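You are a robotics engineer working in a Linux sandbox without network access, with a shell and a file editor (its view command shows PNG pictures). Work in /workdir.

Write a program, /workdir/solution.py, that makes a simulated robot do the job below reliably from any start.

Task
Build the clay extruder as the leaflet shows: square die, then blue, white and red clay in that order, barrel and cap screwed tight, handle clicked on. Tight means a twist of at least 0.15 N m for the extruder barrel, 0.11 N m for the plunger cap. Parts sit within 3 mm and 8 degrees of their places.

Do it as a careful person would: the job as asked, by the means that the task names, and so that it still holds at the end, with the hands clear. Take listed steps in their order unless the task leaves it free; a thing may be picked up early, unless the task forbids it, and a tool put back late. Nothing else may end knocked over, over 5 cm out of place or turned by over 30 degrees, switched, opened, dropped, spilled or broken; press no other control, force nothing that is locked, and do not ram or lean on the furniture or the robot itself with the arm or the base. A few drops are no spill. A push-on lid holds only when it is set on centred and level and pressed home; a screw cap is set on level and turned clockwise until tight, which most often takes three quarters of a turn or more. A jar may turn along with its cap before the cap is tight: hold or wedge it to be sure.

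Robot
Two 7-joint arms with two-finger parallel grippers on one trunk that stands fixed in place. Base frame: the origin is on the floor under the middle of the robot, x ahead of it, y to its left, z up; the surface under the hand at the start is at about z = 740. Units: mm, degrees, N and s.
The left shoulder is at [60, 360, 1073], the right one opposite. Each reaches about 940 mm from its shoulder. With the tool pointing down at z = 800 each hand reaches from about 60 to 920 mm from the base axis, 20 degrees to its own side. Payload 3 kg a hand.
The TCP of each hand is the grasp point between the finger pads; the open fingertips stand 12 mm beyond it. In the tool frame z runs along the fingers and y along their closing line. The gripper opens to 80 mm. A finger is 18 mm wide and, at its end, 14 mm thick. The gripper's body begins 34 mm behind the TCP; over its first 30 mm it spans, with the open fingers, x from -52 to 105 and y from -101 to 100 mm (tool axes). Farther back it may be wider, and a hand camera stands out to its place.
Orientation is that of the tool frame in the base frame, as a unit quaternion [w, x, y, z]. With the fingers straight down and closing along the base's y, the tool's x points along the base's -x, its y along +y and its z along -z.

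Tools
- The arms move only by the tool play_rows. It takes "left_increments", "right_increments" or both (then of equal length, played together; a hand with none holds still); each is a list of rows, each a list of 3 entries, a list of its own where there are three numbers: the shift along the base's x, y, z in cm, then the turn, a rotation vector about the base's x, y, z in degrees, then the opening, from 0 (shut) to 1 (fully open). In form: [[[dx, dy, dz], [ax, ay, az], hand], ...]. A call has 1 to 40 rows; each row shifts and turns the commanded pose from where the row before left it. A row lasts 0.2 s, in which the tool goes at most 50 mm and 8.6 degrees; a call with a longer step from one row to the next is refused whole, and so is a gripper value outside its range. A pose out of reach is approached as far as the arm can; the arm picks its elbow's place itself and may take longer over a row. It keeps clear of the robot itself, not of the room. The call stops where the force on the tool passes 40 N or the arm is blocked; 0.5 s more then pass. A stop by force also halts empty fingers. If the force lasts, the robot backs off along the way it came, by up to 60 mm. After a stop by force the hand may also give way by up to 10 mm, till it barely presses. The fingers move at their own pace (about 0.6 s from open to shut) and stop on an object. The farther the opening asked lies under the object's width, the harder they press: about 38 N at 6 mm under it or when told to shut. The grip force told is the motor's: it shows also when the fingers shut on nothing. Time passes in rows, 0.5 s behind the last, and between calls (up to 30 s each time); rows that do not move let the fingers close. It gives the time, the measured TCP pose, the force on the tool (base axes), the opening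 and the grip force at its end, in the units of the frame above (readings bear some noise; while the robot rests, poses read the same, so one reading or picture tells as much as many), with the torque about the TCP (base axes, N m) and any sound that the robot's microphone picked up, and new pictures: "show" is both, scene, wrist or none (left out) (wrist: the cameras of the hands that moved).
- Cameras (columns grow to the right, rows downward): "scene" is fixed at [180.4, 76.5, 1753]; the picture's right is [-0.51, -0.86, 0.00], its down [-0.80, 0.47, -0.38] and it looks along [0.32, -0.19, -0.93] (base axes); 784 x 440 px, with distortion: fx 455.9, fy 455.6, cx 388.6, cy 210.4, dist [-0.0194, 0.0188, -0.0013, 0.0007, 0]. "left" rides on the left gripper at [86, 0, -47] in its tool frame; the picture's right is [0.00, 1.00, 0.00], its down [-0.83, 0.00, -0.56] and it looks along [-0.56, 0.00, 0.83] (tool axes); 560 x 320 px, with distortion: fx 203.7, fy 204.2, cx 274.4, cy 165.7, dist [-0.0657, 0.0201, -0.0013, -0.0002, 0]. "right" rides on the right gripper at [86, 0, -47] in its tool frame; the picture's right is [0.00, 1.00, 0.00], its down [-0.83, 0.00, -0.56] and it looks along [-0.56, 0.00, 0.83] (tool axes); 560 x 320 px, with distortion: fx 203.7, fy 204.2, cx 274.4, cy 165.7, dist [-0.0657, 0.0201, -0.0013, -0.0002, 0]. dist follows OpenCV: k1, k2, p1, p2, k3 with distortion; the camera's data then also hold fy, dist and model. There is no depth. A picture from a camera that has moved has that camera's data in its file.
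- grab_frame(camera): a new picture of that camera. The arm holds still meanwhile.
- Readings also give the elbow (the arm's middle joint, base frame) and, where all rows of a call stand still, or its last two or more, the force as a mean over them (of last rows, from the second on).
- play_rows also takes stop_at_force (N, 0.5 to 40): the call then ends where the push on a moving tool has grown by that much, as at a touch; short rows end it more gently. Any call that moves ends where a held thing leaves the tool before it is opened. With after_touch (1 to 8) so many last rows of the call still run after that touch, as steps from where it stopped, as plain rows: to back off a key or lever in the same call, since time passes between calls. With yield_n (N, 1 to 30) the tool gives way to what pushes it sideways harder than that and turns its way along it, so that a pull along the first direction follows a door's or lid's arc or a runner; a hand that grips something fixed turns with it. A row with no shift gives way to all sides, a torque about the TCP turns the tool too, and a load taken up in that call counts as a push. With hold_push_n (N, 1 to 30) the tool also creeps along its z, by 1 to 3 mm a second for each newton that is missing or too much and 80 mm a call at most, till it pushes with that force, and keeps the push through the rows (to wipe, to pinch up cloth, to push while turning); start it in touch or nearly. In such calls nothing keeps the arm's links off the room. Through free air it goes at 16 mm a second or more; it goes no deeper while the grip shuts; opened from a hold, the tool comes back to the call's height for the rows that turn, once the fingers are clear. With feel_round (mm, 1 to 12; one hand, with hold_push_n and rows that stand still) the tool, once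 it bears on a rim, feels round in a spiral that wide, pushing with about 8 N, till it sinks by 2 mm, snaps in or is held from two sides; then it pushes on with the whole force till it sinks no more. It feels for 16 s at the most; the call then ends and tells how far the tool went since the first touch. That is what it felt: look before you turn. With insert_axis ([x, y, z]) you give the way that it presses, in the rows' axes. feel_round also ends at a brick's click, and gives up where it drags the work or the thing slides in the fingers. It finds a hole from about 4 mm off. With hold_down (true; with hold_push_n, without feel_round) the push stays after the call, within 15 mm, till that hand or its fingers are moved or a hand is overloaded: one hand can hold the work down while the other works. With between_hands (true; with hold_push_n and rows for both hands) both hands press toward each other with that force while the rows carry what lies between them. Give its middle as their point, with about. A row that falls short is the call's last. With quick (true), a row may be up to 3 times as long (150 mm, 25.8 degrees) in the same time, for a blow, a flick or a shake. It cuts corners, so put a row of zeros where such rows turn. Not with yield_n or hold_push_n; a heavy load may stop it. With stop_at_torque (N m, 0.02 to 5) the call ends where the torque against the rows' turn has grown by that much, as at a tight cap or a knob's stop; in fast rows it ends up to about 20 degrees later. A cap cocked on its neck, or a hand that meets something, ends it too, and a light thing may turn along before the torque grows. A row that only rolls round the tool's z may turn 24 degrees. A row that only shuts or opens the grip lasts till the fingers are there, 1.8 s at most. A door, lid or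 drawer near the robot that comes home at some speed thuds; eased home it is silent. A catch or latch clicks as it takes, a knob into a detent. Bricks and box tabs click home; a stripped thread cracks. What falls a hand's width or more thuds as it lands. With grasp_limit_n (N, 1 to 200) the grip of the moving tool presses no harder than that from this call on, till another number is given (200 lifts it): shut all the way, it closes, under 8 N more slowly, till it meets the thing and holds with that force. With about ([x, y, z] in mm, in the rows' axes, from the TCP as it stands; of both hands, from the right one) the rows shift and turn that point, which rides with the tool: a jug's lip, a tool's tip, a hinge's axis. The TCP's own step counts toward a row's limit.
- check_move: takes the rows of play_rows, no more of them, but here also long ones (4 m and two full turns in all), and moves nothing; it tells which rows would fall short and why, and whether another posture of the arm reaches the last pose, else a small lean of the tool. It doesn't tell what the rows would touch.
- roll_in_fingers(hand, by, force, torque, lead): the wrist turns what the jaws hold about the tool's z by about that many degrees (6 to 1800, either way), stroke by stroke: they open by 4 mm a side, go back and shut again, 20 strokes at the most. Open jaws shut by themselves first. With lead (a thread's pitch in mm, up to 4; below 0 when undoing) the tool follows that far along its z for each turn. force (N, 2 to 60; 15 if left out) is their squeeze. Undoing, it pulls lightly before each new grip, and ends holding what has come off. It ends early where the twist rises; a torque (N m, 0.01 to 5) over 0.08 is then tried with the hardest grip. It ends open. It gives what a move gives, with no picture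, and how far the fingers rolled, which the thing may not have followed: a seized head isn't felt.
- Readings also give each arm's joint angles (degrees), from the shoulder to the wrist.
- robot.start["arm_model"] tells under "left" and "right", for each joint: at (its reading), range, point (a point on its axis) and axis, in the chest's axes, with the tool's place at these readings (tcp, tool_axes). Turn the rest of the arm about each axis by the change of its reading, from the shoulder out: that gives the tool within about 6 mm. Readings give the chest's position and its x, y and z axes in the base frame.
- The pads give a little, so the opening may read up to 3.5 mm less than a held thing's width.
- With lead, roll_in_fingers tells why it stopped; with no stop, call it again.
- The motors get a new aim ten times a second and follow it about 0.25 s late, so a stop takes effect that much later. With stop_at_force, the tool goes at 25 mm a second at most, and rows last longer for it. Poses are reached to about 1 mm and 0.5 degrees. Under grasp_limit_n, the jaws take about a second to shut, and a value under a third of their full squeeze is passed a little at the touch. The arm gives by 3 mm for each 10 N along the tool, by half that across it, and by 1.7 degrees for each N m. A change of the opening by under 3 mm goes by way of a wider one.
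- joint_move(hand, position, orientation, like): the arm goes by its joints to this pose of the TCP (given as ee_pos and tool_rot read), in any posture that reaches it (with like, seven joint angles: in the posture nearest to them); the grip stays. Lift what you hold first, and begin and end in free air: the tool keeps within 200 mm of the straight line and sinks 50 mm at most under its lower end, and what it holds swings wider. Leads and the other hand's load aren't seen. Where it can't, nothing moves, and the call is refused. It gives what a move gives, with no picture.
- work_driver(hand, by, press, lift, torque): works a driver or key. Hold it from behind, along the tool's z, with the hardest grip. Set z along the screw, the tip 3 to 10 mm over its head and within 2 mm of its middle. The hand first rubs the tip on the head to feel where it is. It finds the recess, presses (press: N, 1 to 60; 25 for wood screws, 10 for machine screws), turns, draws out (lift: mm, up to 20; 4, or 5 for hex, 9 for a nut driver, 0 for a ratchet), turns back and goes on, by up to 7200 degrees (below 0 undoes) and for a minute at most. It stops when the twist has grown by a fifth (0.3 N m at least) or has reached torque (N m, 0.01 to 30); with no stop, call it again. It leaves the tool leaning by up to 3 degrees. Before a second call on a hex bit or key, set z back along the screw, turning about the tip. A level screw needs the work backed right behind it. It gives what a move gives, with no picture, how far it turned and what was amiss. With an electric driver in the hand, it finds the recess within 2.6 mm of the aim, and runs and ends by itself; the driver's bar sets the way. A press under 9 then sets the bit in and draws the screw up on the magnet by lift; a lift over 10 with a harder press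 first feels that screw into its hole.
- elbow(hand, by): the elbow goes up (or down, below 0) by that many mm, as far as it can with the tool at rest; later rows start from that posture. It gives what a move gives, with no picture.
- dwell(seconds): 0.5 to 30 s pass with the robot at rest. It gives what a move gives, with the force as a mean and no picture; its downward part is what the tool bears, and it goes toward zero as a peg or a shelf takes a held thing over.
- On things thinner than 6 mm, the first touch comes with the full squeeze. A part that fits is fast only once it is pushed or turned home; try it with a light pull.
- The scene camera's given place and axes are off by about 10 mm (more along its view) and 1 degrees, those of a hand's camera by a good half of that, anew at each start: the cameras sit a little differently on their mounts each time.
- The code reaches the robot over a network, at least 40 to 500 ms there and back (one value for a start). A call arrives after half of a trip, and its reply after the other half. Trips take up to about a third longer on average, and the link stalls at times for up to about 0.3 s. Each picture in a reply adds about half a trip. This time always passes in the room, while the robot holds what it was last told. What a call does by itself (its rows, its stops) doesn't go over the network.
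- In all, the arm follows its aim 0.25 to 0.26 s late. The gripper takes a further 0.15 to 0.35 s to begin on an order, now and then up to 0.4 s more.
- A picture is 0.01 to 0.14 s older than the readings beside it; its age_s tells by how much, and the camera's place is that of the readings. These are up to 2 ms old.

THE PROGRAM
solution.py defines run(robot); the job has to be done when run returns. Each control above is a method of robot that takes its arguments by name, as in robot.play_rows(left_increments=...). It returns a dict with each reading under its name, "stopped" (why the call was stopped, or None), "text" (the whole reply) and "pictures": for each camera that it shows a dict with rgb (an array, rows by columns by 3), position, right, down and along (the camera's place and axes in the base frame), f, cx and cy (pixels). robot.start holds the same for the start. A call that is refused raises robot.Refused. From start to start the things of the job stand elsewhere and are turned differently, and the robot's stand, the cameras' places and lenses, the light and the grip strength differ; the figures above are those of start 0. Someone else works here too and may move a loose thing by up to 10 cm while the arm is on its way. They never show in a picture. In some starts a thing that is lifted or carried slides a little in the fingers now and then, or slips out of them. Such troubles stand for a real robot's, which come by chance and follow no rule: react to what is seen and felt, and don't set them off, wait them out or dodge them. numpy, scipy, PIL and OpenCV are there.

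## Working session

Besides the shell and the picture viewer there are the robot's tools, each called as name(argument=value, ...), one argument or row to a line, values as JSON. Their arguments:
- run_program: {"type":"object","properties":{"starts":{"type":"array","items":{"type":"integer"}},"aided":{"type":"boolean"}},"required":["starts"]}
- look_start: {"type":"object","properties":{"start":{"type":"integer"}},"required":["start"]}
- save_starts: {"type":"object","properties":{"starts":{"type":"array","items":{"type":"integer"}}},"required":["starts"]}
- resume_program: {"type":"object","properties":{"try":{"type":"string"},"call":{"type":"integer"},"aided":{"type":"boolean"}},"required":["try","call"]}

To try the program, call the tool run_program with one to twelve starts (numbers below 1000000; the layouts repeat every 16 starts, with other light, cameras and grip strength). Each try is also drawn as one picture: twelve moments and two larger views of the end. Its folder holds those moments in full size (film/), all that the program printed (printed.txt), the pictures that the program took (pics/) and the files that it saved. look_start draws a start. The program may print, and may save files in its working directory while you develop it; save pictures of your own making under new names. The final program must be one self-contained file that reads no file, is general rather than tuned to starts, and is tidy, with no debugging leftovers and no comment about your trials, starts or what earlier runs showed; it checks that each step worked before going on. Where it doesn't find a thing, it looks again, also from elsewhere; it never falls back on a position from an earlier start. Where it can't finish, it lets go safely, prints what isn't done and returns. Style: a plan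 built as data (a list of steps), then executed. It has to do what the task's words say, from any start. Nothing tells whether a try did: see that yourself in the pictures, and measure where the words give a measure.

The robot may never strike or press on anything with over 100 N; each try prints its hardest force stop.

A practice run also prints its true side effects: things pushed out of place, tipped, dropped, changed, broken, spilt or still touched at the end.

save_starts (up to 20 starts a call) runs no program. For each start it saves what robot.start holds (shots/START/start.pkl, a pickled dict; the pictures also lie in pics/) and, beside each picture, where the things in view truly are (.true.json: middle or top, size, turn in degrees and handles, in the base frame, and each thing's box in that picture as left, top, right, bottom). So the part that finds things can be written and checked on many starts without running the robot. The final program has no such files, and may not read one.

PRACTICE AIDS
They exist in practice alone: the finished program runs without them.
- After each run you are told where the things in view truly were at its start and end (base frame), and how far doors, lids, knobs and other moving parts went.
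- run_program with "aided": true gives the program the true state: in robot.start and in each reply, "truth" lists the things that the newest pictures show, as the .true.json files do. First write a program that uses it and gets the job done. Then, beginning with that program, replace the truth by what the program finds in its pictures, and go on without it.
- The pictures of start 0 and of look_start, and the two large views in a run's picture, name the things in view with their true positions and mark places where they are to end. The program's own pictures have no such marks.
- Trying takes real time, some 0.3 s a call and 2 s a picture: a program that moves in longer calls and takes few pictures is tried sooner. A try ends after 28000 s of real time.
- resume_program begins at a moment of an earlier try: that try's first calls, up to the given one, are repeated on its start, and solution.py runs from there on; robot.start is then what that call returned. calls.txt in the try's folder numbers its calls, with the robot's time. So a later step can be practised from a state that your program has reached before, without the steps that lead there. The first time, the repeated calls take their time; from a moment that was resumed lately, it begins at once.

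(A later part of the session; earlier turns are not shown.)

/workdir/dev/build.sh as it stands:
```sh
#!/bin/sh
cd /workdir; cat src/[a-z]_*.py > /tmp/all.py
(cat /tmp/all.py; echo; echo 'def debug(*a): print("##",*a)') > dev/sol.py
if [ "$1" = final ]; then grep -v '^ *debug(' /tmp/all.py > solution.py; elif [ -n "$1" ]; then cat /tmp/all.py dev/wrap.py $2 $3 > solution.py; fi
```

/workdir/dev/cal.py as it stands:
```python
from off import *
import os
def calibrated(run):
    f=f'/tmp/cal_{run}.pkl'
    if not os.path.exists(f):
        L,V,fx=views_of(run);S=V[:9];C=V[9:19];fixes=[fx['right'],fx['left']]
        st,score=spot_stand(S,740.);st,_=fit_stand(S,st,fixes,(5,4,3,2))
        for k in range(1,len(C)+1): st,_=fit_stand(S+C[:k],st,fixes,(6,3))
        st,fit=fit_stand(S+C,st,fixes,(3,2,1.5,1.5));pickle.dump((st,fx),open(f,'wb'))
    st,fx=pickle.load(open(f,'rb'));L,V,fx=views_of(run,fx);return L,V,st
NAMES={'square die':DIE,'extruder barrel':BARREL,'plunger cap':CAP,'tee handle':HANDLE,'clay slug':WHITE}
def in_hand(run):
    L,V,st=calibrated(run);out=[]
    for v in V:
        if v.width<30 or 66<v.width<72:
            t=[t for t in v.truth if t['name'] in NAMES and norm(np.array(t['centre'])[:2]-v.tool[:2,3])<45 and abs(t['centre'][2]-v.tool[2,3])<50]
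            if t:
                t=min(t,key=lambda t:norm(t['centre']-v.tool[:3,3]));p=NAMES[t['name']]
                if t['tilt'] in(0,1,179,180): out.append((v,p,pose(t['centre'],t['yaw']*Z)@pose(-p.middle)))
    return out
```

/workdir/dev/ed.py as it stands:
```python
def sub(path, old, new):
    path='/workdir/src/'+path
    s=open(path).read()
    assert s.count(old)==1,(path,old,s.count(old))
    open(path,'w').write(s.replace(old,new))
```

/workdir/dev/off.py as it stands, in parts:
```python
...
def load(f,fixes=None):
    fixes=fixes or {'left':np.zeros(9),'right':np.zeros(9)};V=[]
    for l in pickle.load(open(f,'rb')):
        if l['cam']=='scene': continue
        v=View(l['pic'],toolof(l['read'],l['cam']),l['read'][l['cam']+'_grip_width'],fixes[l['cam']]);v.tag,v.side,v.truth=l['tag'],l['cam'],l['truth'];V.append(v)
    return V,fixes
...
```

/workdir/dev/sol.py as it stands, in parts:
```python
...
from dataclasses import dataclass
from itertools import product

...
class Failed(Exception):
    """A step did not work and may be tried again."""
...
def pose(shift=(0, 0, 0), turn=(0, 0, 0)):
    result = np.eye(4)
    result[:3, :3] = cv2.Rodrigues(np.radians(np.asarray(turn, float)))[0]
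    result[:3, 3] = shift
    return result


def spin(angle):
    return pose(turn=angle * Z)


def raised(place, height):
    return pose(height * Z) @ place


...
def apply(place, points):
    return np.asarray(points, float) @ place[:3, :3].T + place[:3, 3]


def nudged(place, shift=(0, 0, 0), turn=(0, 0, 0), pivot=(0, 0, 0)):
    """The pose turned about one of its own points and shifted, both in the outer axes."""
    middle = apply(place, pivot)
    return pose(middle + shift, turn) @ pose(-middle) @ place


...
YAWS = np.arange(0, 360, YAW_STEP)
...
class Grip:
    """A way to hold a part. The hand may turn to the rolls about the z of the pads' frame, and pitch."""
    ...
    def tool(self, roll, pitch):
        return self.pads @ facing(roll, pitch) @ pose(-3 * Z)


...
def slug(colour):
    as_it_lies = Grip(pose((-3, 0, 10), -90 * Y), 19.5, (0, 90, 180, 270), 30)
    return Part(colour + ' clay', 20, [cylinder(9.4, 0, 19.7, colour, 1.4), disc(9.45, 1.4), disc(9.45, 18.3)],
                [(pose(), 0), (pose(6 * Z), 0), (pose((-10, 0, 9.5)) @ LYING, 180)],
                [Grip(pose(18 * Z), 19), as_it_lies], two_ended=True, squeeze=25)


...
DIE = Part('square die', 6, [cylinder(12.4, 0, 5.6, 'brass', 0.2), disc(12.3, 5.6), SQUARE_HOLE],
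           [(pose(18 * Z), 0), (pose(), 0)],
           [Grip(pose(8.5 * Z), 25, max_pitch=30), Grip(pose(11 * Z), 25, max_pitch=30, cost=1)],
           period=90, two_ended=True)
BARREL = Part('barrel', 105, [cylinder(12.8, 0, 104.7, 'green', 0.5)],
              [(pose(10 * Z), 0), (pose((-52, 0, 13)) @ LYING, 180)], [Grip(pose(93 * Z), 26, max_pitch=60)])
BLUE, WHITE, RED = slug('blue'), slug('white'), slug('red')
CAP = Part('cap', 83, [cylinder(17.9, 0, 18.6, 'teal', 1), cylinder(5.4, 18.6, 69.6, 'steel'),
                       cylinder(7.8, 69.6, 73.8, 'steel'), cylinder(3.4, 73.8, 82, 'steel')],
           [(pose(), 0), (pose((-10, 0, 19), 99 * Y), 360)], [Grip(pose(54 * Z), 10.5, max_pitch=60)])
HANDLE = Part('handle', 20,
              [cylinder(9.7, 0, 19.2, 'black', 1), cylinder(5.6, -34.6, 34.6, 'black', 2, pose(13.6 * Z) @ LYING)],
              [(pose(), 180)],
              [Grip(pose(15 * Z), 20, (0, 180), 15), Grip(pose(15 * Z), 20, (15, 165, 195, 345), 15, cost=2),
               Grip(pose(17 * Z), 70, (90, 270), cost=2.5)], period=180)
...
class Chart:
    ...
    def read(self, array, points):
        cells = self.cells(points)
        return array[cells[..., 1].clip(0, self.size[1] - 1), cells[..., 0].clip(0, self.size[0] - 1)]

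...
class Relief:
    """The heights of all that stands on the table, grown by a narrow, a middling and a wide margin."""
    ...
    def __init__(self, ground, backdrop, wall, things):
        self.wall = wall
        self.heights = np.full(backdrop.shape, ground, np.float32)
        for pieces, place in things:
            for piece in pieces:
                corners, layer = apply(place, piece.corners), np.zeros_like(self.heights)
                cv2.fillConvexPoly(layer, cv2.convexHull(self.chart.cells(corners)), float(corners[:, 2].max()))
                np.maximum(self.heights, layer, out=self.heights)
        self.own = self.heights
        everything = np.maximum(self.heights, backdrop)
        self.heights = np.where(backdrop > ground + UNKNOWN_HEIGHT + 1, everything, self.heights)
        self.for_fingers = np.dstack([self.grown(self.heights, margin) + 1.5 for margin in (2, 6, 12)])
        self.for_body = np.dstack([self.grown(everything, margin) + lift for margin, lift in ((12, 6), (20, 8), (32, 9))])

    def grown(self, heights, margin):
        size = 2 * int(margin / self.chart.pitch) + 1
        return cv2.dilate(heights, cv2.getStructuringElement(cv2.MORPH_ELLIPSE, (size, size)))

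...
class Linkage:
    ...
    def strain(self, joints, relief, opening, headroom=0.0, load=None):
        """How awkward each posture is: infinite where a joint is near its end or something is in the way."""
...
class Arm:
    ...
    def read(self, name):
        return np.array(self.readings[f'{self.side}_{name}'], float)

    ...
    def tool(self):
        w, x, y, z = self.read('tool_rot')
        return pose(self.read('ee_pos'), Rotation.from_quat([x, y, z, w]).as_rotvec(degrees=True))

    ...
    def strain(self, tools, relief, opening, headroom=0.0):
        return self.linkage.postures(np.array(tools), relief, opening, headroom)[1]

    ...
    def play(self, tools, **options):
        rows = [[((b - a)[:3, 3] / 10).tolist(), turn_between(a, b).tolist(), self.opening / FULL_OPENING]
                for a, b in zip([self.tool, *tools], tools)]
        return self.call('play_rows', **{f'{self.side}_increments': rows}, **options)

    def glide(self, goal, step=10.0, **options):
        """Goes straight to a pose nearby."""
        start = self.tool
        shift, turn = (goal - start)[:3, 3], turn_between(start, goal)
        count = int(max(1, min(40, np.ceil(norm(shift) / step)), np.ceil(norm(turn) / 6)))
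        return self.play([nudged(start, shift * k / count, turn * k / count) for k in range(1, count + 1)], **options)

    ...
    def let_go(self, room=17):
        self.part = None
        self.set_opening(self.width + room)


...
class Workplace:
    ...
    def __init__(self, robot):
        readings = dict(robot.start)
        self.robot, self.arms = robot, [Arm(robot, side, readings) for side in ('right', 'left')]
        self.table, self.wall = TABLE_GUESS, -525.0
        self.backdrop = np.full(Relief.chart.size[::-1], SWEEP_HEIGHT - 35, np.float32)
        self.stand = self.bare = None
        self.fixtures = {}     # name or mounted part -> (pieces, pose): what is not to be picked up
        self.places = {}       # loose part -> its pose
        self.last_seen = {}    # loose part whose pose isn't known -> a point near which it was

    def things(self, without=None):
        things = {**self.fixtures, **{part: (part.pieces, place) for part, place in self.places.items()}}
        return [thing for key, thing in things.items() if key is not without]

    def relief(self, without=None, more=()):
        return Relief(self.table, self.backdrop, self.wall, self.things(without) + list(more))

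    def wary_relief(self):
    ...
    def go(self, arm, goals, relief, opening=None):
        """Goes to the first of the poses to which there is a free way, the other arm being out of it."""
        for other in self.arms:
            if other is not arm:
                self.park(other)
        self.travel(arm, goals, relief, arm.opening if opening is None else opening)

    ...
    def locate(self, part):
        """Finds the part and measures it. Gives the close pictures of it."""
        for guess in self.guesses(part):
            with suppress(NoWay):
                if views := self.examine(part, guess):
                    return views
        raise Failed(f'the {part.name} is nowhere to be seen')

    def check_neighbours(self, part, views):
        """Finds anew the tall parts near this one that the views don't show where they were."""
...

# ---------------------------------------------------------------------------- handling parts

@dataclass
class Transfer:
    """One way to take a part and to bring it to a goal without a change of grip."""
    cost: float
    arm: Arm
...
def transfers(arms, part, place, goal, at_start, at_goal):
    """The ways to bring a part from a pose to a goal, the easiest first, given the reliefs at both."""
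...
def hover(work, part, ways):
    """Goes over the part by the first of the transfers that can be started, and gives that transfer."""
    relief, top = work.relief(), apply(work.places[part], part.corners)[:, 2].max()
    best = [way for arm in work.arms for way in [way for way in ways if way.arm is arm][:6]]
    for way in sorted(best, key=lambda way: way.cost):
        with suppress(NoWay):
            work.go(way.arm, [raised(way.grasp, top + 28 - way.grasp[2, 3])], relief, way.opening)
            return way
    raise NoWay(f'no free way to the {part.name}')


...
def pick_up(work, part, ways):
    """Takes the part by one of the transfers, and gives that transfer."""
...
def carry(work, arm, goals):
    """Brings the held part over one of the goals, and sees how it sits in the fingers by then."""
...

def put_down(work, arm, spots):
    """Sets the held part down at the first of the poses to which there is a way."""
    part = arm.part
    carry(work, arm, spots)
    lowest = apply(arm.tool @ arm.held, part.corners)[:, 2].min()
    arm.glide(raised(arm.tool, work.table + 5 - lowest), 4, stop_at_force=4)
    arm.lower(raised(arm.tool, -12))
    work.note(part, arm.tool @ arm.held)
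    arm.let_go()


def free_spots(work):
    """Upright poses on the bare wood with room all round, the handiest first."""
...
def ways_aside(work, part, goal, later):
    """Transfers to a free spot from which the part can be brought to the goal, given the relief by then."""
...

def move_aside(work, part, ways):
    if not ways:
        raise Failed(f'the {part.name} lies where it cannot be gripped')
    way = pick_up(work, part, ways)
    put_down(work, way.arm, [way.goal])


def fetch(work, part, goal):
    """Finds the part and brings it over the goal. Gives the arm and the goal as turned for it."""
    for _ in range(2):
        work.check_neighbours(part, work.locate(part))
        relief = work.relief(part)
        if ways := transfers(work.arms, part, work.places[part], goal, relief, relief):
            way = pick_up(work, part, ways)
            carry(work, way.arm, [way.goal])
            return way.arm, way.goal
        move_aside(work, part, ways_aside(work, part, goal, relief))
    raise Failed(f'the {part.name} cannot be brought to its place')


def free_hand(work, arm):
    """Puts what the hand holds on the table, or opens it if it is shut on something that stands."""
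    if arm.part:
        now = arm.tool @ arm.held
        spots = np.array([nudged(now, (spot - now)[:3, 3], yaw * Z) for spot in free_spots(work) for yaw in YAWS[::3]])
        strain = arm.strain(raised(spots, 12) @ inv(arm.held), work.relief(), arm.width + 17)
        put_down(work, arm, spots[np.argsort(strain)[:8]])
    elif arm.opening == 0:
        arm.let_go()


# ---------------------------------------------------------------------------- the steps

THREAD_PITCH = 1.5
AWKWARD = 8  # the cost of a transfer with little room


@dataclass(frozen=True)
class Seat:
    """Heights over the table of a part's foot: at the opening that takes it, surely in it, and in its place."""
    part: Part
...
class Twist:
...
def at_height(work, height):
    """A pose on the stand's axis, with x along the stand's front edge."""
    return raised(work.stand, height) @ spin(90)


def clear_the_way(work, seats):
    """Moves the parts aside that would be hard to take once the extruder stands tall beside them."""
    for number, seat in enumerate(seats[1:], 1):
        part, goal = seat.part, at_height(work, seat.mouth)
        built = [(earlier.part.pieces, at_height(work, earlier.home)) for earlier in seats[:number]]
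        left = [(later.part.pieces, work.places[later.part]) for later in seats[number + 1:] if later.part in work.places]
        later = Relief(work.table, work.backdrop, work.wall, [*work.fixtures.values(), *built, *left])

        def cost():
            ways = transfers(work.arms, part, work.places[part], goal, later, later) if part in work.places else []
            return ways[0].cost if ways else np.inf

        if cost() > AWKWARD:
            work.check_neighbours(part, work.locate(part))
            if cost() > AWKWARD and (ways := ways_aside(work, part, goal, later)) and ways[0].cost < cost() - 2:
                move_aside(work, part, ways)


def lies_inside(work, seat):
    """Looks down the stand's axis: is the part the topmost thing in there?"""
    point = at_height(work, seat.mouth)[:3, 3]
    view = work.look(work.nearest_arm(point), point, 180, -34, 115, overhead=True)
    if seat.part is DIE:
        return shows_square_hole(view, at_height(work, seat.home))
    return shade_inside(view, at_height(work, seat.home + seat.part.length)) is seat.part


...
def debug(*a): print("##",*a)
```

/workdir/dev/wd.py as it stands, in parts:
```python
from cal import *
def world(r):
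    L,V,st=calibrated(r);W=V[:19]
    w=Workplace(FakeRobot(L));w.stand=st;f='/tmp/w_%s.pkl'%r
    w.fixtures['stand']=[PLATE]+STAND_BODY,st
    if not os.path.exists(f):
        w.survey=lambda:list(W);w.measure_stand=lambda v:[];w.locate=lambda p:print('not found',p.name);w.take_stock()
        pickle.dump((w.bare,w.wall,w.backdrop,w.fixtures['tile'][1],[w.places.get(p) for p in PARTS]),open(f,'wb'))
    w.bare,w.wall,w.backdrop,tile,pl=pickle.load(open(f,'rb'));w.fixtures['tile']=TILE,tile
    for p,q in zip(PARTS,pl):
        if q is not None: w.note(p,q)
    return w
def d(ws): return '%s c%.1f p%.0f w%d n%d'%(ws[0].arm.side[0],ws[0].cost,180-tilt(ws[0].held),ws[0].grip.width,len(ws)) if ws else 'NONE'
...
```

View /tmp/m.png

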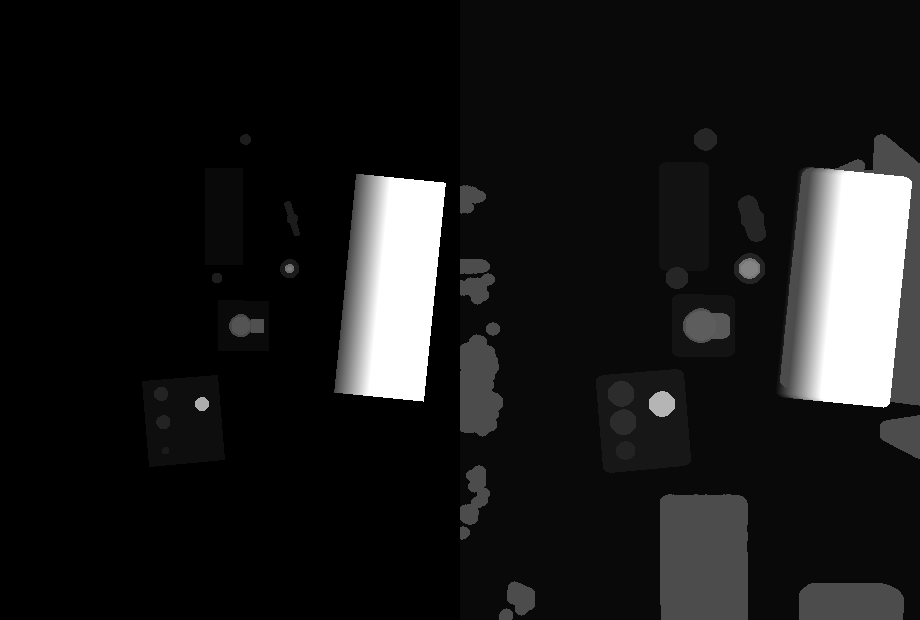

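```bash
cd /workdir/dev && cat > t25.py <<'E'
from wd import *
run=sys.argv[1];mounted=int(sys.argv[2])
w=world(run);st=w.stand;w.places={}
if mounted: w.fixtures[BARREL]=BARREL.pieces,raised(st,48)
R=w.relief();g=BLUE.grips[0]
opts=list(product(g.rolls,np.arange(-45,46,7.5)));G0=np.array([g.tool(r,p) for r,p in opts])
print(run,st[:3,3].round(),w.wall)
for x in np.arange(st[0,3]+200,st[0,3]-161,-20):
    row=''
    for y in np.arange(st[1,3]+200,st[1,3]-241,-20):
        h=R.chart.read(R.grown(R.heights,10),np.array([x,y]))
        if h>747: row+=' #';continue
        G=pose((x,y,h))@G0
        c=np.array([a.strain(G,R,33) for a in w.arms]);n=np.isfinite(c).sum()
        row+=' .' if n==0 else ' +' if n>9 else ' %d'%n
    print('%4d'%x,row)
E
(python t25.py 021_start46 1 > /tmp/a.txt &  python t25.py 020_start39 1 > /tmp/b.txt; wait); cat /tmp/a.txt /tmp/b.txt; python - <<'E'
import json,glob
for s in range(16):
    T={}
    for f in glob.glob(f'/workdir/shots/{s}/pics/*.true.json'):
        j=json.load(open(f));j=j if isinstance(j,list) else j.get('things',j)
        for t in j:
            if any(k in t['name'] for k in('slug','cap','handle')): T[(t['name'][:4],tuple(int(v) for v in (t.get('centre') or t.get('middle'))[:2]))]=1
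    print(s,list(T))
E
```

```text
021_start46 [711. -29. 740.] -542.0
 910  . . . # # # # # # # # # # # # . . . . 1 2 3 2
 890  . . . # # . . . . . . . . . 4 5 8 7 7 7 8 + +
 870  4 1 . . . . . . . . . . . 2 7 + + + + + + + +
 850  + 6 2 1 . . . . . . . . 3 9 + + + + + + + + +
 830  + + 6 1 . . . . . . 1 2 3 8 + + + + + + + + +
 810  + + 7 2 . 1 . . . . . . 1 2 + + + + + + + + +
 790  + + + 8 4 2 1 . . . . . 4 + + + + + + + + + +
 770  + + + + 3 . . . . . . 1 + + + + + + + + + + +
 750  + + + + 7 1 2 1 . # # # 6 + + + + + + + + + +
 730  + + + + + + 9 3 . # # # 1 5 + + + + + + + + +
 710  + + + + + + + 5 . # # # . + + + + + + + + + +
 690  + + + + + + 7 + . # # # . + + + + + + + + + +
 670  # # # # # # + + 4 1 2 2 + + + + + + + + + + +
 650  # # # # # # + + + 7 6 6 + + + + + + + + + + +
 630  # # # # # # + + + + + + + + + + + + + + + + +
 610  # # # # # # + + + + + + + + + + + + + + + + +
 590  # # # # # # + + + + + + + + + + + + + + + + +
 570  # # # # # # + + + + + + + + + + + + + + + + +
 550  # # # # # # + + + + + + + + + + + + + + + + +
020_start39 [ 760. -130.  740.] -642.0
 960  . . # # # # # # # # # # # # # # # # # # . . .
 940  . . # # # # # # # # # # . . . . . 1 3 4 3 3 3
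 920  . . # # # . . . . . . . . . 1 3 7 8 9 + + + +
 900  . . . . . . . . . . . . . 2 5 + + + + + + + +
 880  . . . . . . . . . . . . 1 4 7 + + + + + + + +
 860  # # # # . 2 1 . . . . . . 2 7 + + + + + + + +
 840  # # # # # . . . . . . . . 1 + + + + + + + + +
 820  # # # # . . . . . . . . + + + + + + + + + + +
 800  # # # # . 5 2 5 . # # # 3 + + + + + + + + + +
 780  # # # # . + + 5 . # # # 1 + + + + + + + + + +
 760  # # # # + + + 8 . # # # . + + + + + + + + + +
 740  # # # 2 + + + + 1 # # # . + + + + + + + + + +
 720  # # # + + + + + 7 2 2 3 8 + + + + + + + + + +
 700  # # # + + + + + + 7 7 7 + + + + + + + + + + +
 680  + + + + + + + + + + + + + + + + + + + + + + +
 660  + + + + + + + + + + + + + + + + + + + + + + +
 640  + + + + + + + + + + + + + + + + + + + + + + +
 620  + + + + + + + + + + + + + + + + + + + + + + +
 600  + + + + + + + + + + + + + + + + + + + + + + +
0 [('clay', (552, 22)), ('clay', (671, -256)), ('clay', (395, -43)), ('plun', (612, -238)), ('tee ', (416, -228))]
1 [('clay', (553, -64)), ('clay', (717, -77)), ('clay', (641, -130)), ('plun', (569, 69)), ('tee ', (677, -283))]
2 [('clay', (825, 7)), ('clay', (896, -370)), ('clay', (765, -186)), ('plun', (825, -123)), ('tee ', (702, -99))]
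3 [('clay', (691, -20)), ('clay', (628, -122)), ('clay', (674, -108)), ('plun', (502, -99)), ('tee ', (664, -188))]
4 [('clay', (503, -187)), ('clay', (446, -328)), ('clay', (594, -9)), ('plun', (562, -62)), ('tee ', (708, -456))]
5 [('clay', (754, -46)), ('clay', (728, -156)), ('clay', (488, -331)), ('plun', (481, -55)), ('tee ', (457, -263))]
6 [('clay', (479, -43)), ('clay', (614, -120)), ('clay', (486, -376)), ('plun', (581, -15)), ('tee ', (767, -171))]
7 [('clay', (844, -220)), ('clay', (840, -290)), ('clay', (811, -388)), ('plun', (862, -70)), ('tee ', (668, -70))]
8 [('clay', (662, -210)), ('clay', (384, -205)), ('clay', (609, 2)), ('plun', (663, -73)), ('tee ', (749, -274))]
9 [('clay', (679, -303)), ('clay', (675, -185)), ('clay', (478, -344)), ('plun', (529, -195)), ('tee ', (368, -262))]
10 [('clay', (661, -418)), ('clay', (627, -278)), ('clay', (547, -204)), ('plun', (657, -170)), ('tee ', (679, -295))]
11 [('clay', (767, -183)), ('clay', (502, -209)), ('clay', (551, -263)), ('plun', (681, -363)), ('tee ', (760, -324))]
12 [('clay', (474, -10)), ('clay', (585, 28)), ('clay', (647, -27)), ('plun', (340, -248)), ('tee ', (620, -189))]
13 [('clay', (506, -38)), ('clay', (779, -172)), ('clay', (692, -145)), ('plun', (725, -92)), ('tee ', (736, -292))]
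14 [('clay', (813, -39)), ('clay', (718, -403)), ('clay', (662, -126)), ('plun', (808, -144)), ('tee ', (813, -244))]
15 [('clay', (461, -457)), ('clay', (543, -199)), ('clay', (479, -287)), ('plun', (434, -19)), ('tee ', (606, -174))]
```

```bash
cd /workdir/dev && cat > t26.py <<'E'
from wd import *
w=world('021_start46');del w.places[DIE]
part=BLUE;place=w.places[part];g=part.grips[0];arm=w.arms[0]
for nocap in (0,1):
  if nocap: del w.places[CAP]
  R=w.relief(BLUE)
  for step,lift in ((15,0),(5,0),(15,4),(5,4)):
    opts=list(product(np.arange(0,360,step),np.arange(-45,46,7.5 if step==15 else 3.75)))
    G=np.array([raised(pose(place[:3,3])@g.tool(r,p),lift) for r,p in opts])
    c=arm.strain(G,R,33);k=np.argsort(c)
    print(nocap,step,lift,np.isfinite(c).sum(),[(int(opts[i][0]),float(opts[i][1]),round(float(c[i]),1)) for i in k[:8] if c[i]<99])
E
python t26.py
```

```text
0 15 0 1 [(30, 7.5, 7.3)]
0 5 0 1 [(30, 7.5, 7.3)]
0 15 4 2 [(30, 7.5, 7.2), (210, -7.5, 7.7)]
0 5 4 2 [(30, 7.5, 7.2), (210, -7.5, 7.7)]
1 15 0 1 [(30, 7.5, 7.3)]
1 5 0 1 [(30, 7.5, 7.3)]
1 15 4 4 [(195, -7.5, 3.7), (180, -7.5, 4.0), (30, 7.5, 7.2), (210, -7.5, 7.7)]
1 5 4 9 [(200, -7.5, 3.6), (195, -7.5, 3.7), (190, -7.5, 3.8), (185, -7.5, 3.9), (180, -7.5, 4.0), (175, -7.5, 4.2), (205, -7.5, 7.2), (30, 7.5, 7.2)]
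```

```bash
cd /workdir/dev && cat ed.py && python - <<'E'
from ed import *
sub('b_things.py',"[Grip(pose(18 * Z), 19), as_it_lies], two_ended=True, squeeze=25)","[Grip(pose(18 * Z), 19), Grip(pose(22 * Z), 19, max_pitch=30, cost=3), as_it_lies],\n                two_ended=True, squeeze=25)")
sub('e_motion.py',"""        self.for_body = np.dstack([self.grown(everything, margin) + lift for margin, lift in ((12, 6), (20, 8), (32, 9))])""",
"""        self.for_body = np.dstack([self.grown(everything, margin) + margin / 3.5 for margin in (12, 20, 32)])""")
sub('f_cell.py',"""    def things(self, without=None):
        things = {**self.fixtures, **{part: (part.pieces, place) for part, place in self.places.items()}}
        return [thing for key, thing in things.items() if key is not without]

    def relief(self, without=None, more=()):
        return Relief(self.table, self.backdrop, self.wall, self.things(without) + list(more))
""","""    def things(self, *without):
        things = {**self.fixtures, **{part: (part.pieces, place) for part, place in self.places.items()}}
        return [thing for key, thing in things.items() if key not in without]

    def relief(self, *without, more=()):
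        return Relief(self.table, self.backdrop, self.wall, self.things(*without) + list(more))
""")
sub('f_cell.py',"""        self.last_seen = {}    # loose part whose pose isn't known -> a point near which it was
""","""        self.last_seen = {}    # loose part whose pose isn't known -> a point near which it was
        self.tried = []        # the tool's poses in all grasps so far
""")
sub('g_handle.py','''    relief, top = work.relief(), apply(work.places[part], part.corners)[:, 2].max()
    best = [way for arm in work.arms for way in [way for way in ways if way.arm is arm][:6]]
    for way in sorted(best, key=lambda way: way.cost):
        with suppress(NoWay):
            work.go(way.arm, [raised(way.grasp, top + 28 - way.grasp[2, 3])], relief, way.opening)
            return way
''','''    def cost(way):
        return way.cost + 3 * sum(norm((way.grasp - other)[:3] * (60, 60, 60, 1)) < 30 for other in work.tried)

    relief, top = work.relief(), apply(work.places[part], part.corners)[:, 2].max()
    best = [way for arm in work.arms for way in sorted((way for way in ways if way.arm is arm), key=cost)[:6]]
    for way in sorted(best, key=cost):
        with suppress(NoWay):
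            work.go(way.arm, [raised(way.grasp, top + 28 - way.grasp[2, 3])], relief, way.opening)
            work.tried.append(way.grasp)
            return way
''')
sub('g_handle.py','''"""Goes over the part by the first of the transfers that can be started, and gives that transfer."""''','''"""Goes over the part by the easiest transfer that can be started, rather not one tried before, and gives it."""''')
sub('g_handle.py','''def put_down(work, arm, spots):
    """Sets the held part down at the first of the poses to which there is a way."""
    part = arm.part
    carry(work, arm, spots)
    lowest''','''def put_down(work, arm):
    """Lowers the held part till it rests, and lets go of it."""
    part = arm.part
    lowest''')
s=open('../src/g_handle.py').read()
s=s[:s.index('def move_aside')]+'''def move_aside(work, part, ways):
    way = pick_up(work, part, ways)
    carry(work, way.arm, [way.goal])
    put_down(work, way.arm)


def move_neighbour(work, part, goal, later):
    """Moves the nearest other loose part aside, if the hand could meet it on its way to this one."""
    gaps = {other: norm((place - work.places[part])[:2, 3]) for other, place in work.places.items() if other is not part}
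    for other in sorted(gaps, key=lambda other: gaps[other] - other.length):
        if gaps[other] < 70 + other.length and work.locate(other) and (ways := ways_aside(work, other, goal, later)):
            return move_aside(work, other, ways)
    raise Failed(f'the {part.name} lies where it cannot be gripped')


def easiest(ways):
    return ways[0].cost if ways else np.inf


def make_handy(work, part, goal, relief, limit):
    """Finds the part and gives its transfers to the goal, in the relief that the function gives.

    Where all cost more than the limit, it first moves the part aside, or else what hems it in.
    """
    for _ in range(4):
        work.check_neighbours(part, work.locate(part))
        later = relief()
        ways = transfers(work.arms, part, work.places[part], goal, later, later)
        aside = ways_aside(work, part, goal, later) if easiest(ways) > limit else []
        if easiest(aside) < easiest(ways) - 2:
            move_aside(work, part, aside)
        elif ways:
            return ways
        else:
            move_neighbour(work, part, goal, later)
    raise Failed(f'the {part.name} cannot be brought to its place')


def fetch(work, part, goal):
    """Finds the part and brings it over the goal. Gives the arm and the goal as turned for it."""
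    way = pick_up(work, part, make_handy(work, part, goal, lambda: work.relief(part), 2 * AWKWARD))
    carry(work, way.arm, [way.goal])
    return way.arm, way.goal


def free_hand(work, arm):
    """Puts what the hand holds down, on a free spot if it can, or opens it if it is shut on something that stands."""
    if arm.part:
        now = arm.tool @ arm.held
        spots = np.array([nudged(now, (spot - now)[:3, 3], yaw * Z) for spot in free_spots(work) for yaw in YAWS[::3]])
        if len(spots):
            strain = arm.strain(raised(spots, 12) @ inv(arm.held), work.relief(), arm.width + 17)
            with suppress(NoWay):
                carry(work, arm, spots[np.argsort(strain)[:8]])
        put_down(work, arm)
    elif arm.opening == 0:
        arm.let_go()


'''
s=s.replace('''# ---------------------------------------------------------------------------- handling parts

''','''# ---------------------------------------------------------------------------- handling parts

AWKWARD = 8  # the cost of a transfer with little room


''')
open('../src/g_handle.py','w').write(s)
sub('h_steps.py',"AWKWARD = 8  # the cost of a transfer with little room\n","")
s=open('../src/h_steps.py').read()
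a,b=s.index("    for number, seat in enumerate(seats[1:], 1):"),s.index('def lies_inside')
s=s[:a]+'''    for number, seat in enumerate(seats[1:], 1):
        part, goal = seat.part, at_height(work, seat.mouth)
        built = [(earlier.part.pieces, at_height(work, earlier.home)) for earlier in seats[:number]]
        later = partial(work.relief, *[earlier.part for earlier in seats[:number + 1]], more=built)
        if part not in work.places or easiest(transfers(work.arms, part, work.places[part], goal, later(), later())) > AWKWARD:
            make_handy(work, part, goal, later, AWKWARD)


'''+s[b:]
open('../src/h_steps.py','w').write(s)
sub('g_handle.py',"lambda: work.relief(part), 2","partial(work.relief, part), 2")
sub('a_geometry.py',"from itertools import product","from functools import partial\nfrom itertools import product")
E
./build.sh; python undefined.py sol.py | grep -v 'unused local'
cat > t26.py <<'E'
from wd import *
w=world('021_start46');del w.places[DIE]
g=raised(w.stand,153)@spin(90)
later=w.relief(BLUE,BARREL,more=[(BARREL.pieces,raised(w.stand,48))])
for k in range(4):
    w.places[BLUE]=pose((812.3+k*.5,-39,740),(1e-3*np.cos(k),1e-3*np.sin(k),0));t=time.time()
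    print(d(transfers(w.arms,BLUE,w.places[BLUE],g,later,later)),round(time.time()-t,1),d(ways_aside(w,BLUE,g,later)),round(time.time()-t,1))
E
python t26.py
```

```text
def sub(path, old, new):
    path='/workdir/src/'+path
    s=open(path).read()
    assert s.count(old)==1,(path,old,s.count(old))
    open(path,'w').write(s.replace(old,new))
unused {'run'}
unused methods []
long [225, 1189, 1193, 1295, 1306, 1326, 1411, 1451]
r c7.5 p7 w19 n3 0.4 r c7.7 p7 w19 n6 1.8
r c7.6 p7 w19 n3 0.4 r c7.7 p7 w19 n6 1.8
r c10.7 p8 w19 n1 0.3 r c10.9 p8 w19 n2 1.8
r c10.8 p8 w19 n1 0.3 r c10.9 p8 w19 n2 1.9
```

```bash
cd /workdir && for r in runs/01[89]* runs/02*; do grep -B5 "TROUBLE.*slipped" $r/out.txt | cut -c1-250 | sed "s/^/${r#runs/} /"; done; grep -h "slid\|leaves\|left the" runs/02*/out.txt | cut -c1-400 | head -5
```

```text
018_start47 [53] 100s play r 3 {'stop_at_force': 6} [416.0, 196.8, 776.8] F [-0.1, -0.2, 0.1] Tz -0.02 w 48.9 E -126 
018_start47 [54] 100s play r 1 {'stop_at_force': 4} [416.1, 196.8, 774.8] F [0.3, 0.4, 0.1] Tz 0.04 w 48.9 E -128 
018_start47 [55] 101s play r 1 {'stop_at_force': 4} [415.9, 196.7, 772.0] F [0.9, 0.0, 0.3] Tz -0.03 w 48.9 E -124 
018_start47 [56] 103s play r 3 {'grasp_limit_n': 200} [415.8, 196.3, 771.7] F [-0.8, 0.3, -0.9] Tz -0.02 w 24.0 E -124 
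018_start47 [57] 104s play r 6 {'stop_at_force': 15} [415.5, 196.7, 801.8] F [0.0, 0.6, 0.6] Tz 0.01 w 0.0 E -132 
018_start47 ## TROUBLE the square die slipped out of the fingers
018_start47 --
018_start47 [194] 294s play r 1 {'stop_at_force': 4} [484.4, 100.7, 840.1] F [-0.4, 0.0, -0.4] Tz 0.0 w 50.0 E -188 
018_start47 [195] 296s play r 3 {'grasp_limit_n': 200} [484.6, 100.6, 840.4] F [0.3, -0.6, -0.3] Tz 0.0 w 25.4 E -188 
018_start47 [196] 298s play r 6 {'stop_at_force': 15} [485.1, 100.2, 870.3] F [0.0, 1.5, -1.2] Tz 0.01 w 25.0 E -200 
018_start47 ## way barrel right 0.0 pitch 0 open 50.0
018_start47 [197] 299s play r 1  [485.0, 100.6, 885.0] F [0.7, -0.2, -0.9] Tz -0.01 w 0.0 E -208 
018_start47 ## TROUBLE the barrel slipped out of the fingers
022_start38 [85] 162s play l 1 {'stop_at_force': 4} [739.0, 118.2, 848.5] F [-0.5, 0.0, -0.3] Tz -0.02 w 50.1 E 259 
022_start38 [86] 163s play l 1 {'stop_at_force': 4} [738.0, 117.9, 845.6] F [0.1, -0.5, -1.3] Tz 0.01 w 50.1 E 258 
022_start38 [87] 164s play l 3 {'grasp_limit_n': 200} [738.1, 117.9, 845.5] F [0.1, 0.4, -0.3] Tz -0.03 w 25.4 E 258 
022_start38 [88] 166s play l 6 {'stop_at_force': 15} [738.5, 118.8, 876.3] F [-0.4, -0.5, 0.3] Tz 0.01 w 26.0 E 261 
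022_start38 [89] 168s play l 3  [738.4, 118.6, 892.3] F [-0.1, -0.6, 1.5] Tz -0.02 w 0.2 E 262 {'stopped': 'stopped in row 3 (left hand): the held thing left the tool; the commanded pose is now the measured one', 'stopped in row 3 (left hand)': 'the held thing l
022_start38 ## TROUBLE the barrel slipped out of the fingers
022_start42 [58] 112s play r 1 {'stop_at_force': 4} [570.8, 201.1, 770.1] F [-0.8, 0.1, 0.3] Tz 0.01 w 49.0 E -128 
022_start42 [59] 113s play r 1 {'stop_at_force': 4} [570.7, 201.4, 769.3] F [-0.7, -0.2, 0.8] Tz -0.01 w 49.0 E -130 
022_start42 [60] 114s play r 3 {'grasp_limit_n': 200} [570.6, 201.4, 769.0] F [0.0, 0.0, 0.6] Tz 0.0 w 24.0 E -130 
022_start42 [61] 116s play r 6 {'stop_at_force': 15} [569.7, 200.0, 800.2] F [0.4, 0.2, -0.8] Tz 0.01 w 24.0 E -133 
022_start42 [62] 118s play r 4  [568.7, 197.4, 889.9] F [0.3, 0.1, -0.1] Tz -0.02 w 0.0 E -149 
022_start42 ## TROUBLE the square die slipped out of the fingers
[89] 168s play l 3  [738.4, 118.6, 892.3] F [-0.1, -0.6, 1.5] Tz -0.02 w 0.2 E 262 {'stopped': 'stopped in row 3 (left hand): the held thing left the tool; the commanded pose is now the measured one', 'stopped in row 3 (left hand)': 'the held thing left the tool; the commanded pose is now the measured one'}
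```

```bash
cd /workdir/dev && cat > x2.py <<'E'

# drop injection (practice only)
import os as _os
_carry=carry; _dropped=set(); _rng=np.random.default_rng(int(_time.time()*1000)%100000)
DROPS={DIE:(10,25),BARREL:(15,25),BLUE:(60,10),CAP:(40,0),HANDLE:(60,0)}
def carry(work,arm,goals):
    part=arm.part
    if part in DROPS and part not in _dropped:
        _dropped.add(part); up,side=DROPS[part]; a=_rng.uniform(0,6.3)
        arm.glide(raised(arm.tool,up))
        arm.glide(nudged(arm.tool,(side*np.cos(a),side*np.sin(a),0),(12*np.cos(a),12*np.sin(a),0) if part in(CAP,HANDLE,BLUE,BARREL) else (0,0,0)))
        debug('DROP',part.name)
        arm.opening=arm.width+30; arm.part=None; arm.play([arm.tool]*5); arm.opening=0; arm.part=part
        arm.play([arm.tool]*4)
    return _carry(work,arm,goals)
E
./build.sh dev
```

```text
(no output)
```

run_program(
  starts=[46,43,44,62],
  aided=true,
)

```text
start 46: the program ran to its end; ended at 757 s after 363 calls; force stops 0; side effects: none; picture: runs/023_start46/film.png
truly, at the start (base frame, mm): square die middle [560.0, 221.0, 761.0], turned -95.0 degrees; clay slug middle [813.0, -39.0, 750.0], turned -21.0 degrees; clay slug middle [718.0, -403.0, 750.0], turned -7.0 degrees; clay slug middle [662.0, -126.0, 750.0], turned 91.0 degrees; extruder barrel middle [632.0, 128.0, 802.0], turned -95.0 degrees; plunger cap middle [808.0, -144.0, 781.0], turned 153.0 degrees; tee handle middle [813.0, -244.0, 750.0], turned 73.0 degrees; triangle die middle [555.0, 164.0, 761.0], turned -95.0 degrees; die board middle [595.0, 161.0, 755.0], turned -95.0 degrees; round die middle [550.0, 108.0, 761.0], turned -95.0 degrees; leaf rod middle [675.0, 338.0, 763.0], turned -103.0 degrees; leaf rod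 middle [675.0, 397.0, 763.0], turned -80.0 degrees; small tile middle [675.0, -250.0, 743.0], turned -90.0 degrees; filler rod middle [675.0, 456.0, 763.0], turned -97.0 degrees; leaf rod middle [750.0, 397.0, 763.0], turned -91.0 degrees; clay work tile middle [715.0, 455.0, 743.0], turned -90.0 degrees
truly, at the end (base frame, mm): square die middle [710.0, -30.0, 785.0], turned -91.0 degrees; clay slug middle [709.0, -29.0, 798.0], turned -24.0 degrees; clay slug middle [709.0, -29.0, 818.0], turned -7.0 degrees; clay slug middle [710.0, -30.0, 838.0], turned 87.0 degrees; extruder barrel middle [710.0, -30.0, 840.0], turned -103.0 degrees; plunger cap middle [710.0, -30.0, 925.0], turned 156.0 degrees; tee handle middle [710.0, -30.0, 968.0], turned 90.0 degrees; triangle die middle [555.0, 164.0, 761.0], turned -95.0 degrees; leaf rod middle [675.0, 338.0, 763.0], turned -103.0 degrees; leaf rod middle [675.0, 397.0, 763.0], turned -80.0 degrees; filler rod middle [675.0, 456.0, 763.0], turned -97.0 degrees; round die middle [550.0, 108.0, 761.0], turned -95.0 degrees; die board middle [595.0, 161.0, 755.0], turned -95.0 degrees; small tile middle [675.0, -250.0, 743.0], turned -90.0 degrees; filler rod middle [675.0, 513.0, 763.0], turned -85.0 degrees
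drop in the blue clay: the blue clay is no longer where it was
click the handle on: the handle slipped out of the fingers
calls 363 real 533 cpu 56

start 43: the program ran to its end; ended at 658 s after 323 calls; force stops 0; side effects: none; picture: runs/023_start43/film.png
truly, at the start (base frame, mm): square die middle [675.0, 109.0, 761.0], turned -91.0 degrees; clay slug middle [767.0, -183.0, 750.0], turned 96.0 degrees; clay slug middle [502.0, -209.0, 756.0], turned 1.0 degrees; clay slug middle [551.0, -263.0, 756.0], turned -131.0 degrees; extruder barrel middle [753.0, 21.0, 802.0], turned -91.0 degrees; plunger cap middle [681.0, -363.0, 781.0], turned 17.0 degrees; tee handle middle [760.0, -324.0, 750.0], turned -104.0 degrees; leaf rod middle [625.0, 238.0, 763.0], turned -103.0 degrees; triangle die middle [673.0, 52.0, 761.0], turned -91.0 degrees; leaf rod middle [625.0, 297.0, 763.0], turned -80.0 degrees; round die middle [672.0, -5.0, 761.0], turned -91.0 degrees; die board middle [713.0, 52.0, 755.0], turned -91.0 degrees; leaf rod middle [700.0, 297.0, 763.0], turned -91.0 degrees; small tile middle [542.0, -292.0, 743.0], turned -58.0 degrees; filler rod middle [625.0, 356.0, 763.0], turned -97.0 degrees; filler rod middle [705.0, 356.0, 763.0], turned -90.0 degrees
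truly, at the end (base frame, mm): square die middle [660.0, -129.0, 785.0], turned -92.0 degrees; clay slug middle [660.0, -130.0, 798.0], turned 99.0 degrees; clay slug middle [660.0, -130.0, 818.0], turned 7.0 degrees; extruder barrel middle [660.0, -130.0, 840.0], turned -100.0 degrees; plunger cap middle [660.0, -130.0, 925.0], turned 24.0 degrees; tee handle middle [660.0, -130.0, 967.0], turned -90.0 degrees; small tile middle [542.0, -292.0, 743.0], turned -58.0 degrees; filler rod middle [625.0, 356.0, 763.0], turned -97.0 degrees; leaf rod middle [625.0, 297.0, 763.0], turned -80.0 degrees; filler rod middle [625.0, 413.0, 763.0], turned -85.0 degrees; leaf rod middle [625.0, 238.0, 763.0], turned -103.0 degrees; filler rod middle [625.0, 470.0, 763.0], turned -102.0 degrees; clay work tile middle [665.0, 355.0, 743.0], turned -90.0 degrees; leaf rod middle [700.0, 297.0, 763.0], turned -91.0 degrees; filler rod middle [705.0, 356.0, 763.0], turned -90.0 degrees; filler rod middle [705.0, 413.0, 763.0], turned -91.0 degrees
calls 323 real 469 cpu 51

start 44: the program ran to its end; ended at 787 s after 376 calls; force stops 0; side effects: none; picture: runs/023_start44/film.png
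truly, at the start (base frame, mm): square die middle [456.0, 210.0, 761.0], turned -91.0 degrees; clay slug middle [474.0, -10.0, 750.0], turned 99.0 degrees; clay slug middle [585.0, 28.0, 750.0], turned 69.0 degrees; clay slug middle [647.0, -27.0, 750.0], turned 130.0 degrees; extruder barrel middle [535.0, 122.0, 802.0], turned -91.0 degrees; plunger cap middle [340.0, -248.0, 781.0], turned 89.0 degrees; tee handle middle [620.0, -189.0, 750.0], turned 34.0 degrees; leaf rod middle [525.0, 288.0, 763.0], turned -103.0 degrees; leaf rod middle [525.0, 347.0, 763.0], turned -80.0 degrees; leaf rod middle [600.0, 347.0, 763.0], turned -91.0 degrees; filler rod middle [525.0, 406.0, 763.0], turned -97.0 degrees; triangle die middle [455.0, 153.0, 761.0], turned -91.0 degrees; filler rod middle [605.0, 406.0, 763.0], turned -90.0 degrees; die board middle [495.0, 153.0, 755.0], turned -91.0 degrees; leaflet middle [824.0, -60.0, 873.0], turned -98.0 degrees; clay work tile middle [565.0, 405.0, 743.0], turned -90.0 degrees
truly, at the end (base frame, mm): extruder barrel middle [560.0, -80.0, 840.0], turned -101.0 degrees; plunger cap middle [560.0, -80.0, 925.0], turned 95.0 degrees; tee handle middle [560.0, -80.0, 967.0], turned 90.0 degrees; leaf rod middle [525.0, 347.0, 763.0], turned -80.0 degrees; filler rod middle [525.0, 406.0, 763.0], turned -97.0 degrees; leaf rod middle [525.0, 288.0, 763.0], turned -103.0 degrees; filler rod middle [525.0, 463.0, 763.0], turned -85.0 degrees; small tile middle [525.0, -300.0, 743.0], turned -90.0 degrees; leaf rod middle [600.0, 347.0, 763.0], turned -91.0 degrees; filler rod middle [605.0, 406.0, 763.0], turned -90.0 degrees; clay work tile middle [565.0, 405.0, 743.0], turned -90.0 degrees; triangle die middle [455.0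, 154.0, 761.0], turned -91.0 degrees; filler rod middle [605.0, 463.0, 763.0], turned -91.0 degrees; die board middle [495.0, 153.0, 755.0], turned -91.0 degrees; filler rod middle [605.0, 520.0, 763.0], turned -93.0 degrees; round die middle [454.0, 97.0, 761.0], turned -91.0 degrees
drop in the blue clay: the blue clay is no longer where it was
calls 376 real 549 cpu 54

start 62: the program ran to its end; ended at 961 s after 373 calls; force stops 0; side effects: none; picture: runs/023_start62/film.png
truly, at the start (base frame, mm): square die middle [560.0, 221.0, 761.0], turned -95.0 degrees; clay slug middle [813.0, -40.0, 750.0], turned -21.0 degrees; clay slug middle [718.0, -403.0, 750.0], turned -7.0 degrees; clay slug middle [662.0, -126.0, 750.0], turned 91.0 degrees; extruder barrel middle [632.0, 128.0, 802.0], turned -95.0 degrees; plunger cap middle [808.0, -145.0, 781.0], turned 153.0 degrees; tee handle middle [813.0, -245.0, 750.0], turned 73.0 degrees; triangle die middle [555.0, 164.0, 761.0], turned -95.0 degrees; die board middle [595.0, 161.0, 755.0], turned -95.0 degrees; round die middle [550.0, 107.0, 761.0], turned -95.0 degrees; small tile middle [675.0, -250.0, 743.0], turned -90.0 degrees; leaf rod middle [675.0, 338.0, 763.0], turned -103.0 degrees; leaf rod middle [675.0, 397.0, 763.0], turned -80.0 degrees; leaf rod middle [750.0, 397.0, 763.0], turned -91.0 degrees; filler rod middle [675.0, 456.0, 763.0], turned -97.0 degrees; filler rod middle [755.0, 456.0, 763.0], turned -90.0 degrees
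truly, at the end (base frame, mm): square die middle [710.0, -30.0, 785.0], turned -91.0 degrees; clay slug middle [710.0, -30.0, 798.0], turned -28.0 degrees; clay slug middle [710.0, -29.0, 818.0], turned -23.0 degrees; clay slug middle [710.0, -30.0, 838.0], turned 102.0 degrees; extruder barrel middle [710.0, -30.0, 840.0], turned -117.0 degrees; plunger cap middle [710.0, -30.0, 925.0], turned 149.0 degrees; tee handle middle [710.0, -30.0, 967.0], turned 91.0 degrees; triangle die middle [555.0, 164.0, 761.0], turned -95.0 degrees; leaf rod middle [675.0, 338.0, 763.0], turned -103.0 degrees; leaf rod middle [675.0, 397.0, 763.0], turned -80.0 degrees; filler rod middle [675.0, 456.0, 763.0], turned -97.0 degrees; round die middle [550.0, 107.0, 761.0], turned -95.0 degrees; die board middle [595.0, 161.0, 755.0], turned -95.0 degrees; small tile middle [675.0, -250.0, 743.0], turned -90.0 degrees; filler rod middle [675.0, 513.0, 763.0], turned -85.0 degrees
screw the cap on: the cap does not get tight
calls 373 real 643 cpu 55
```

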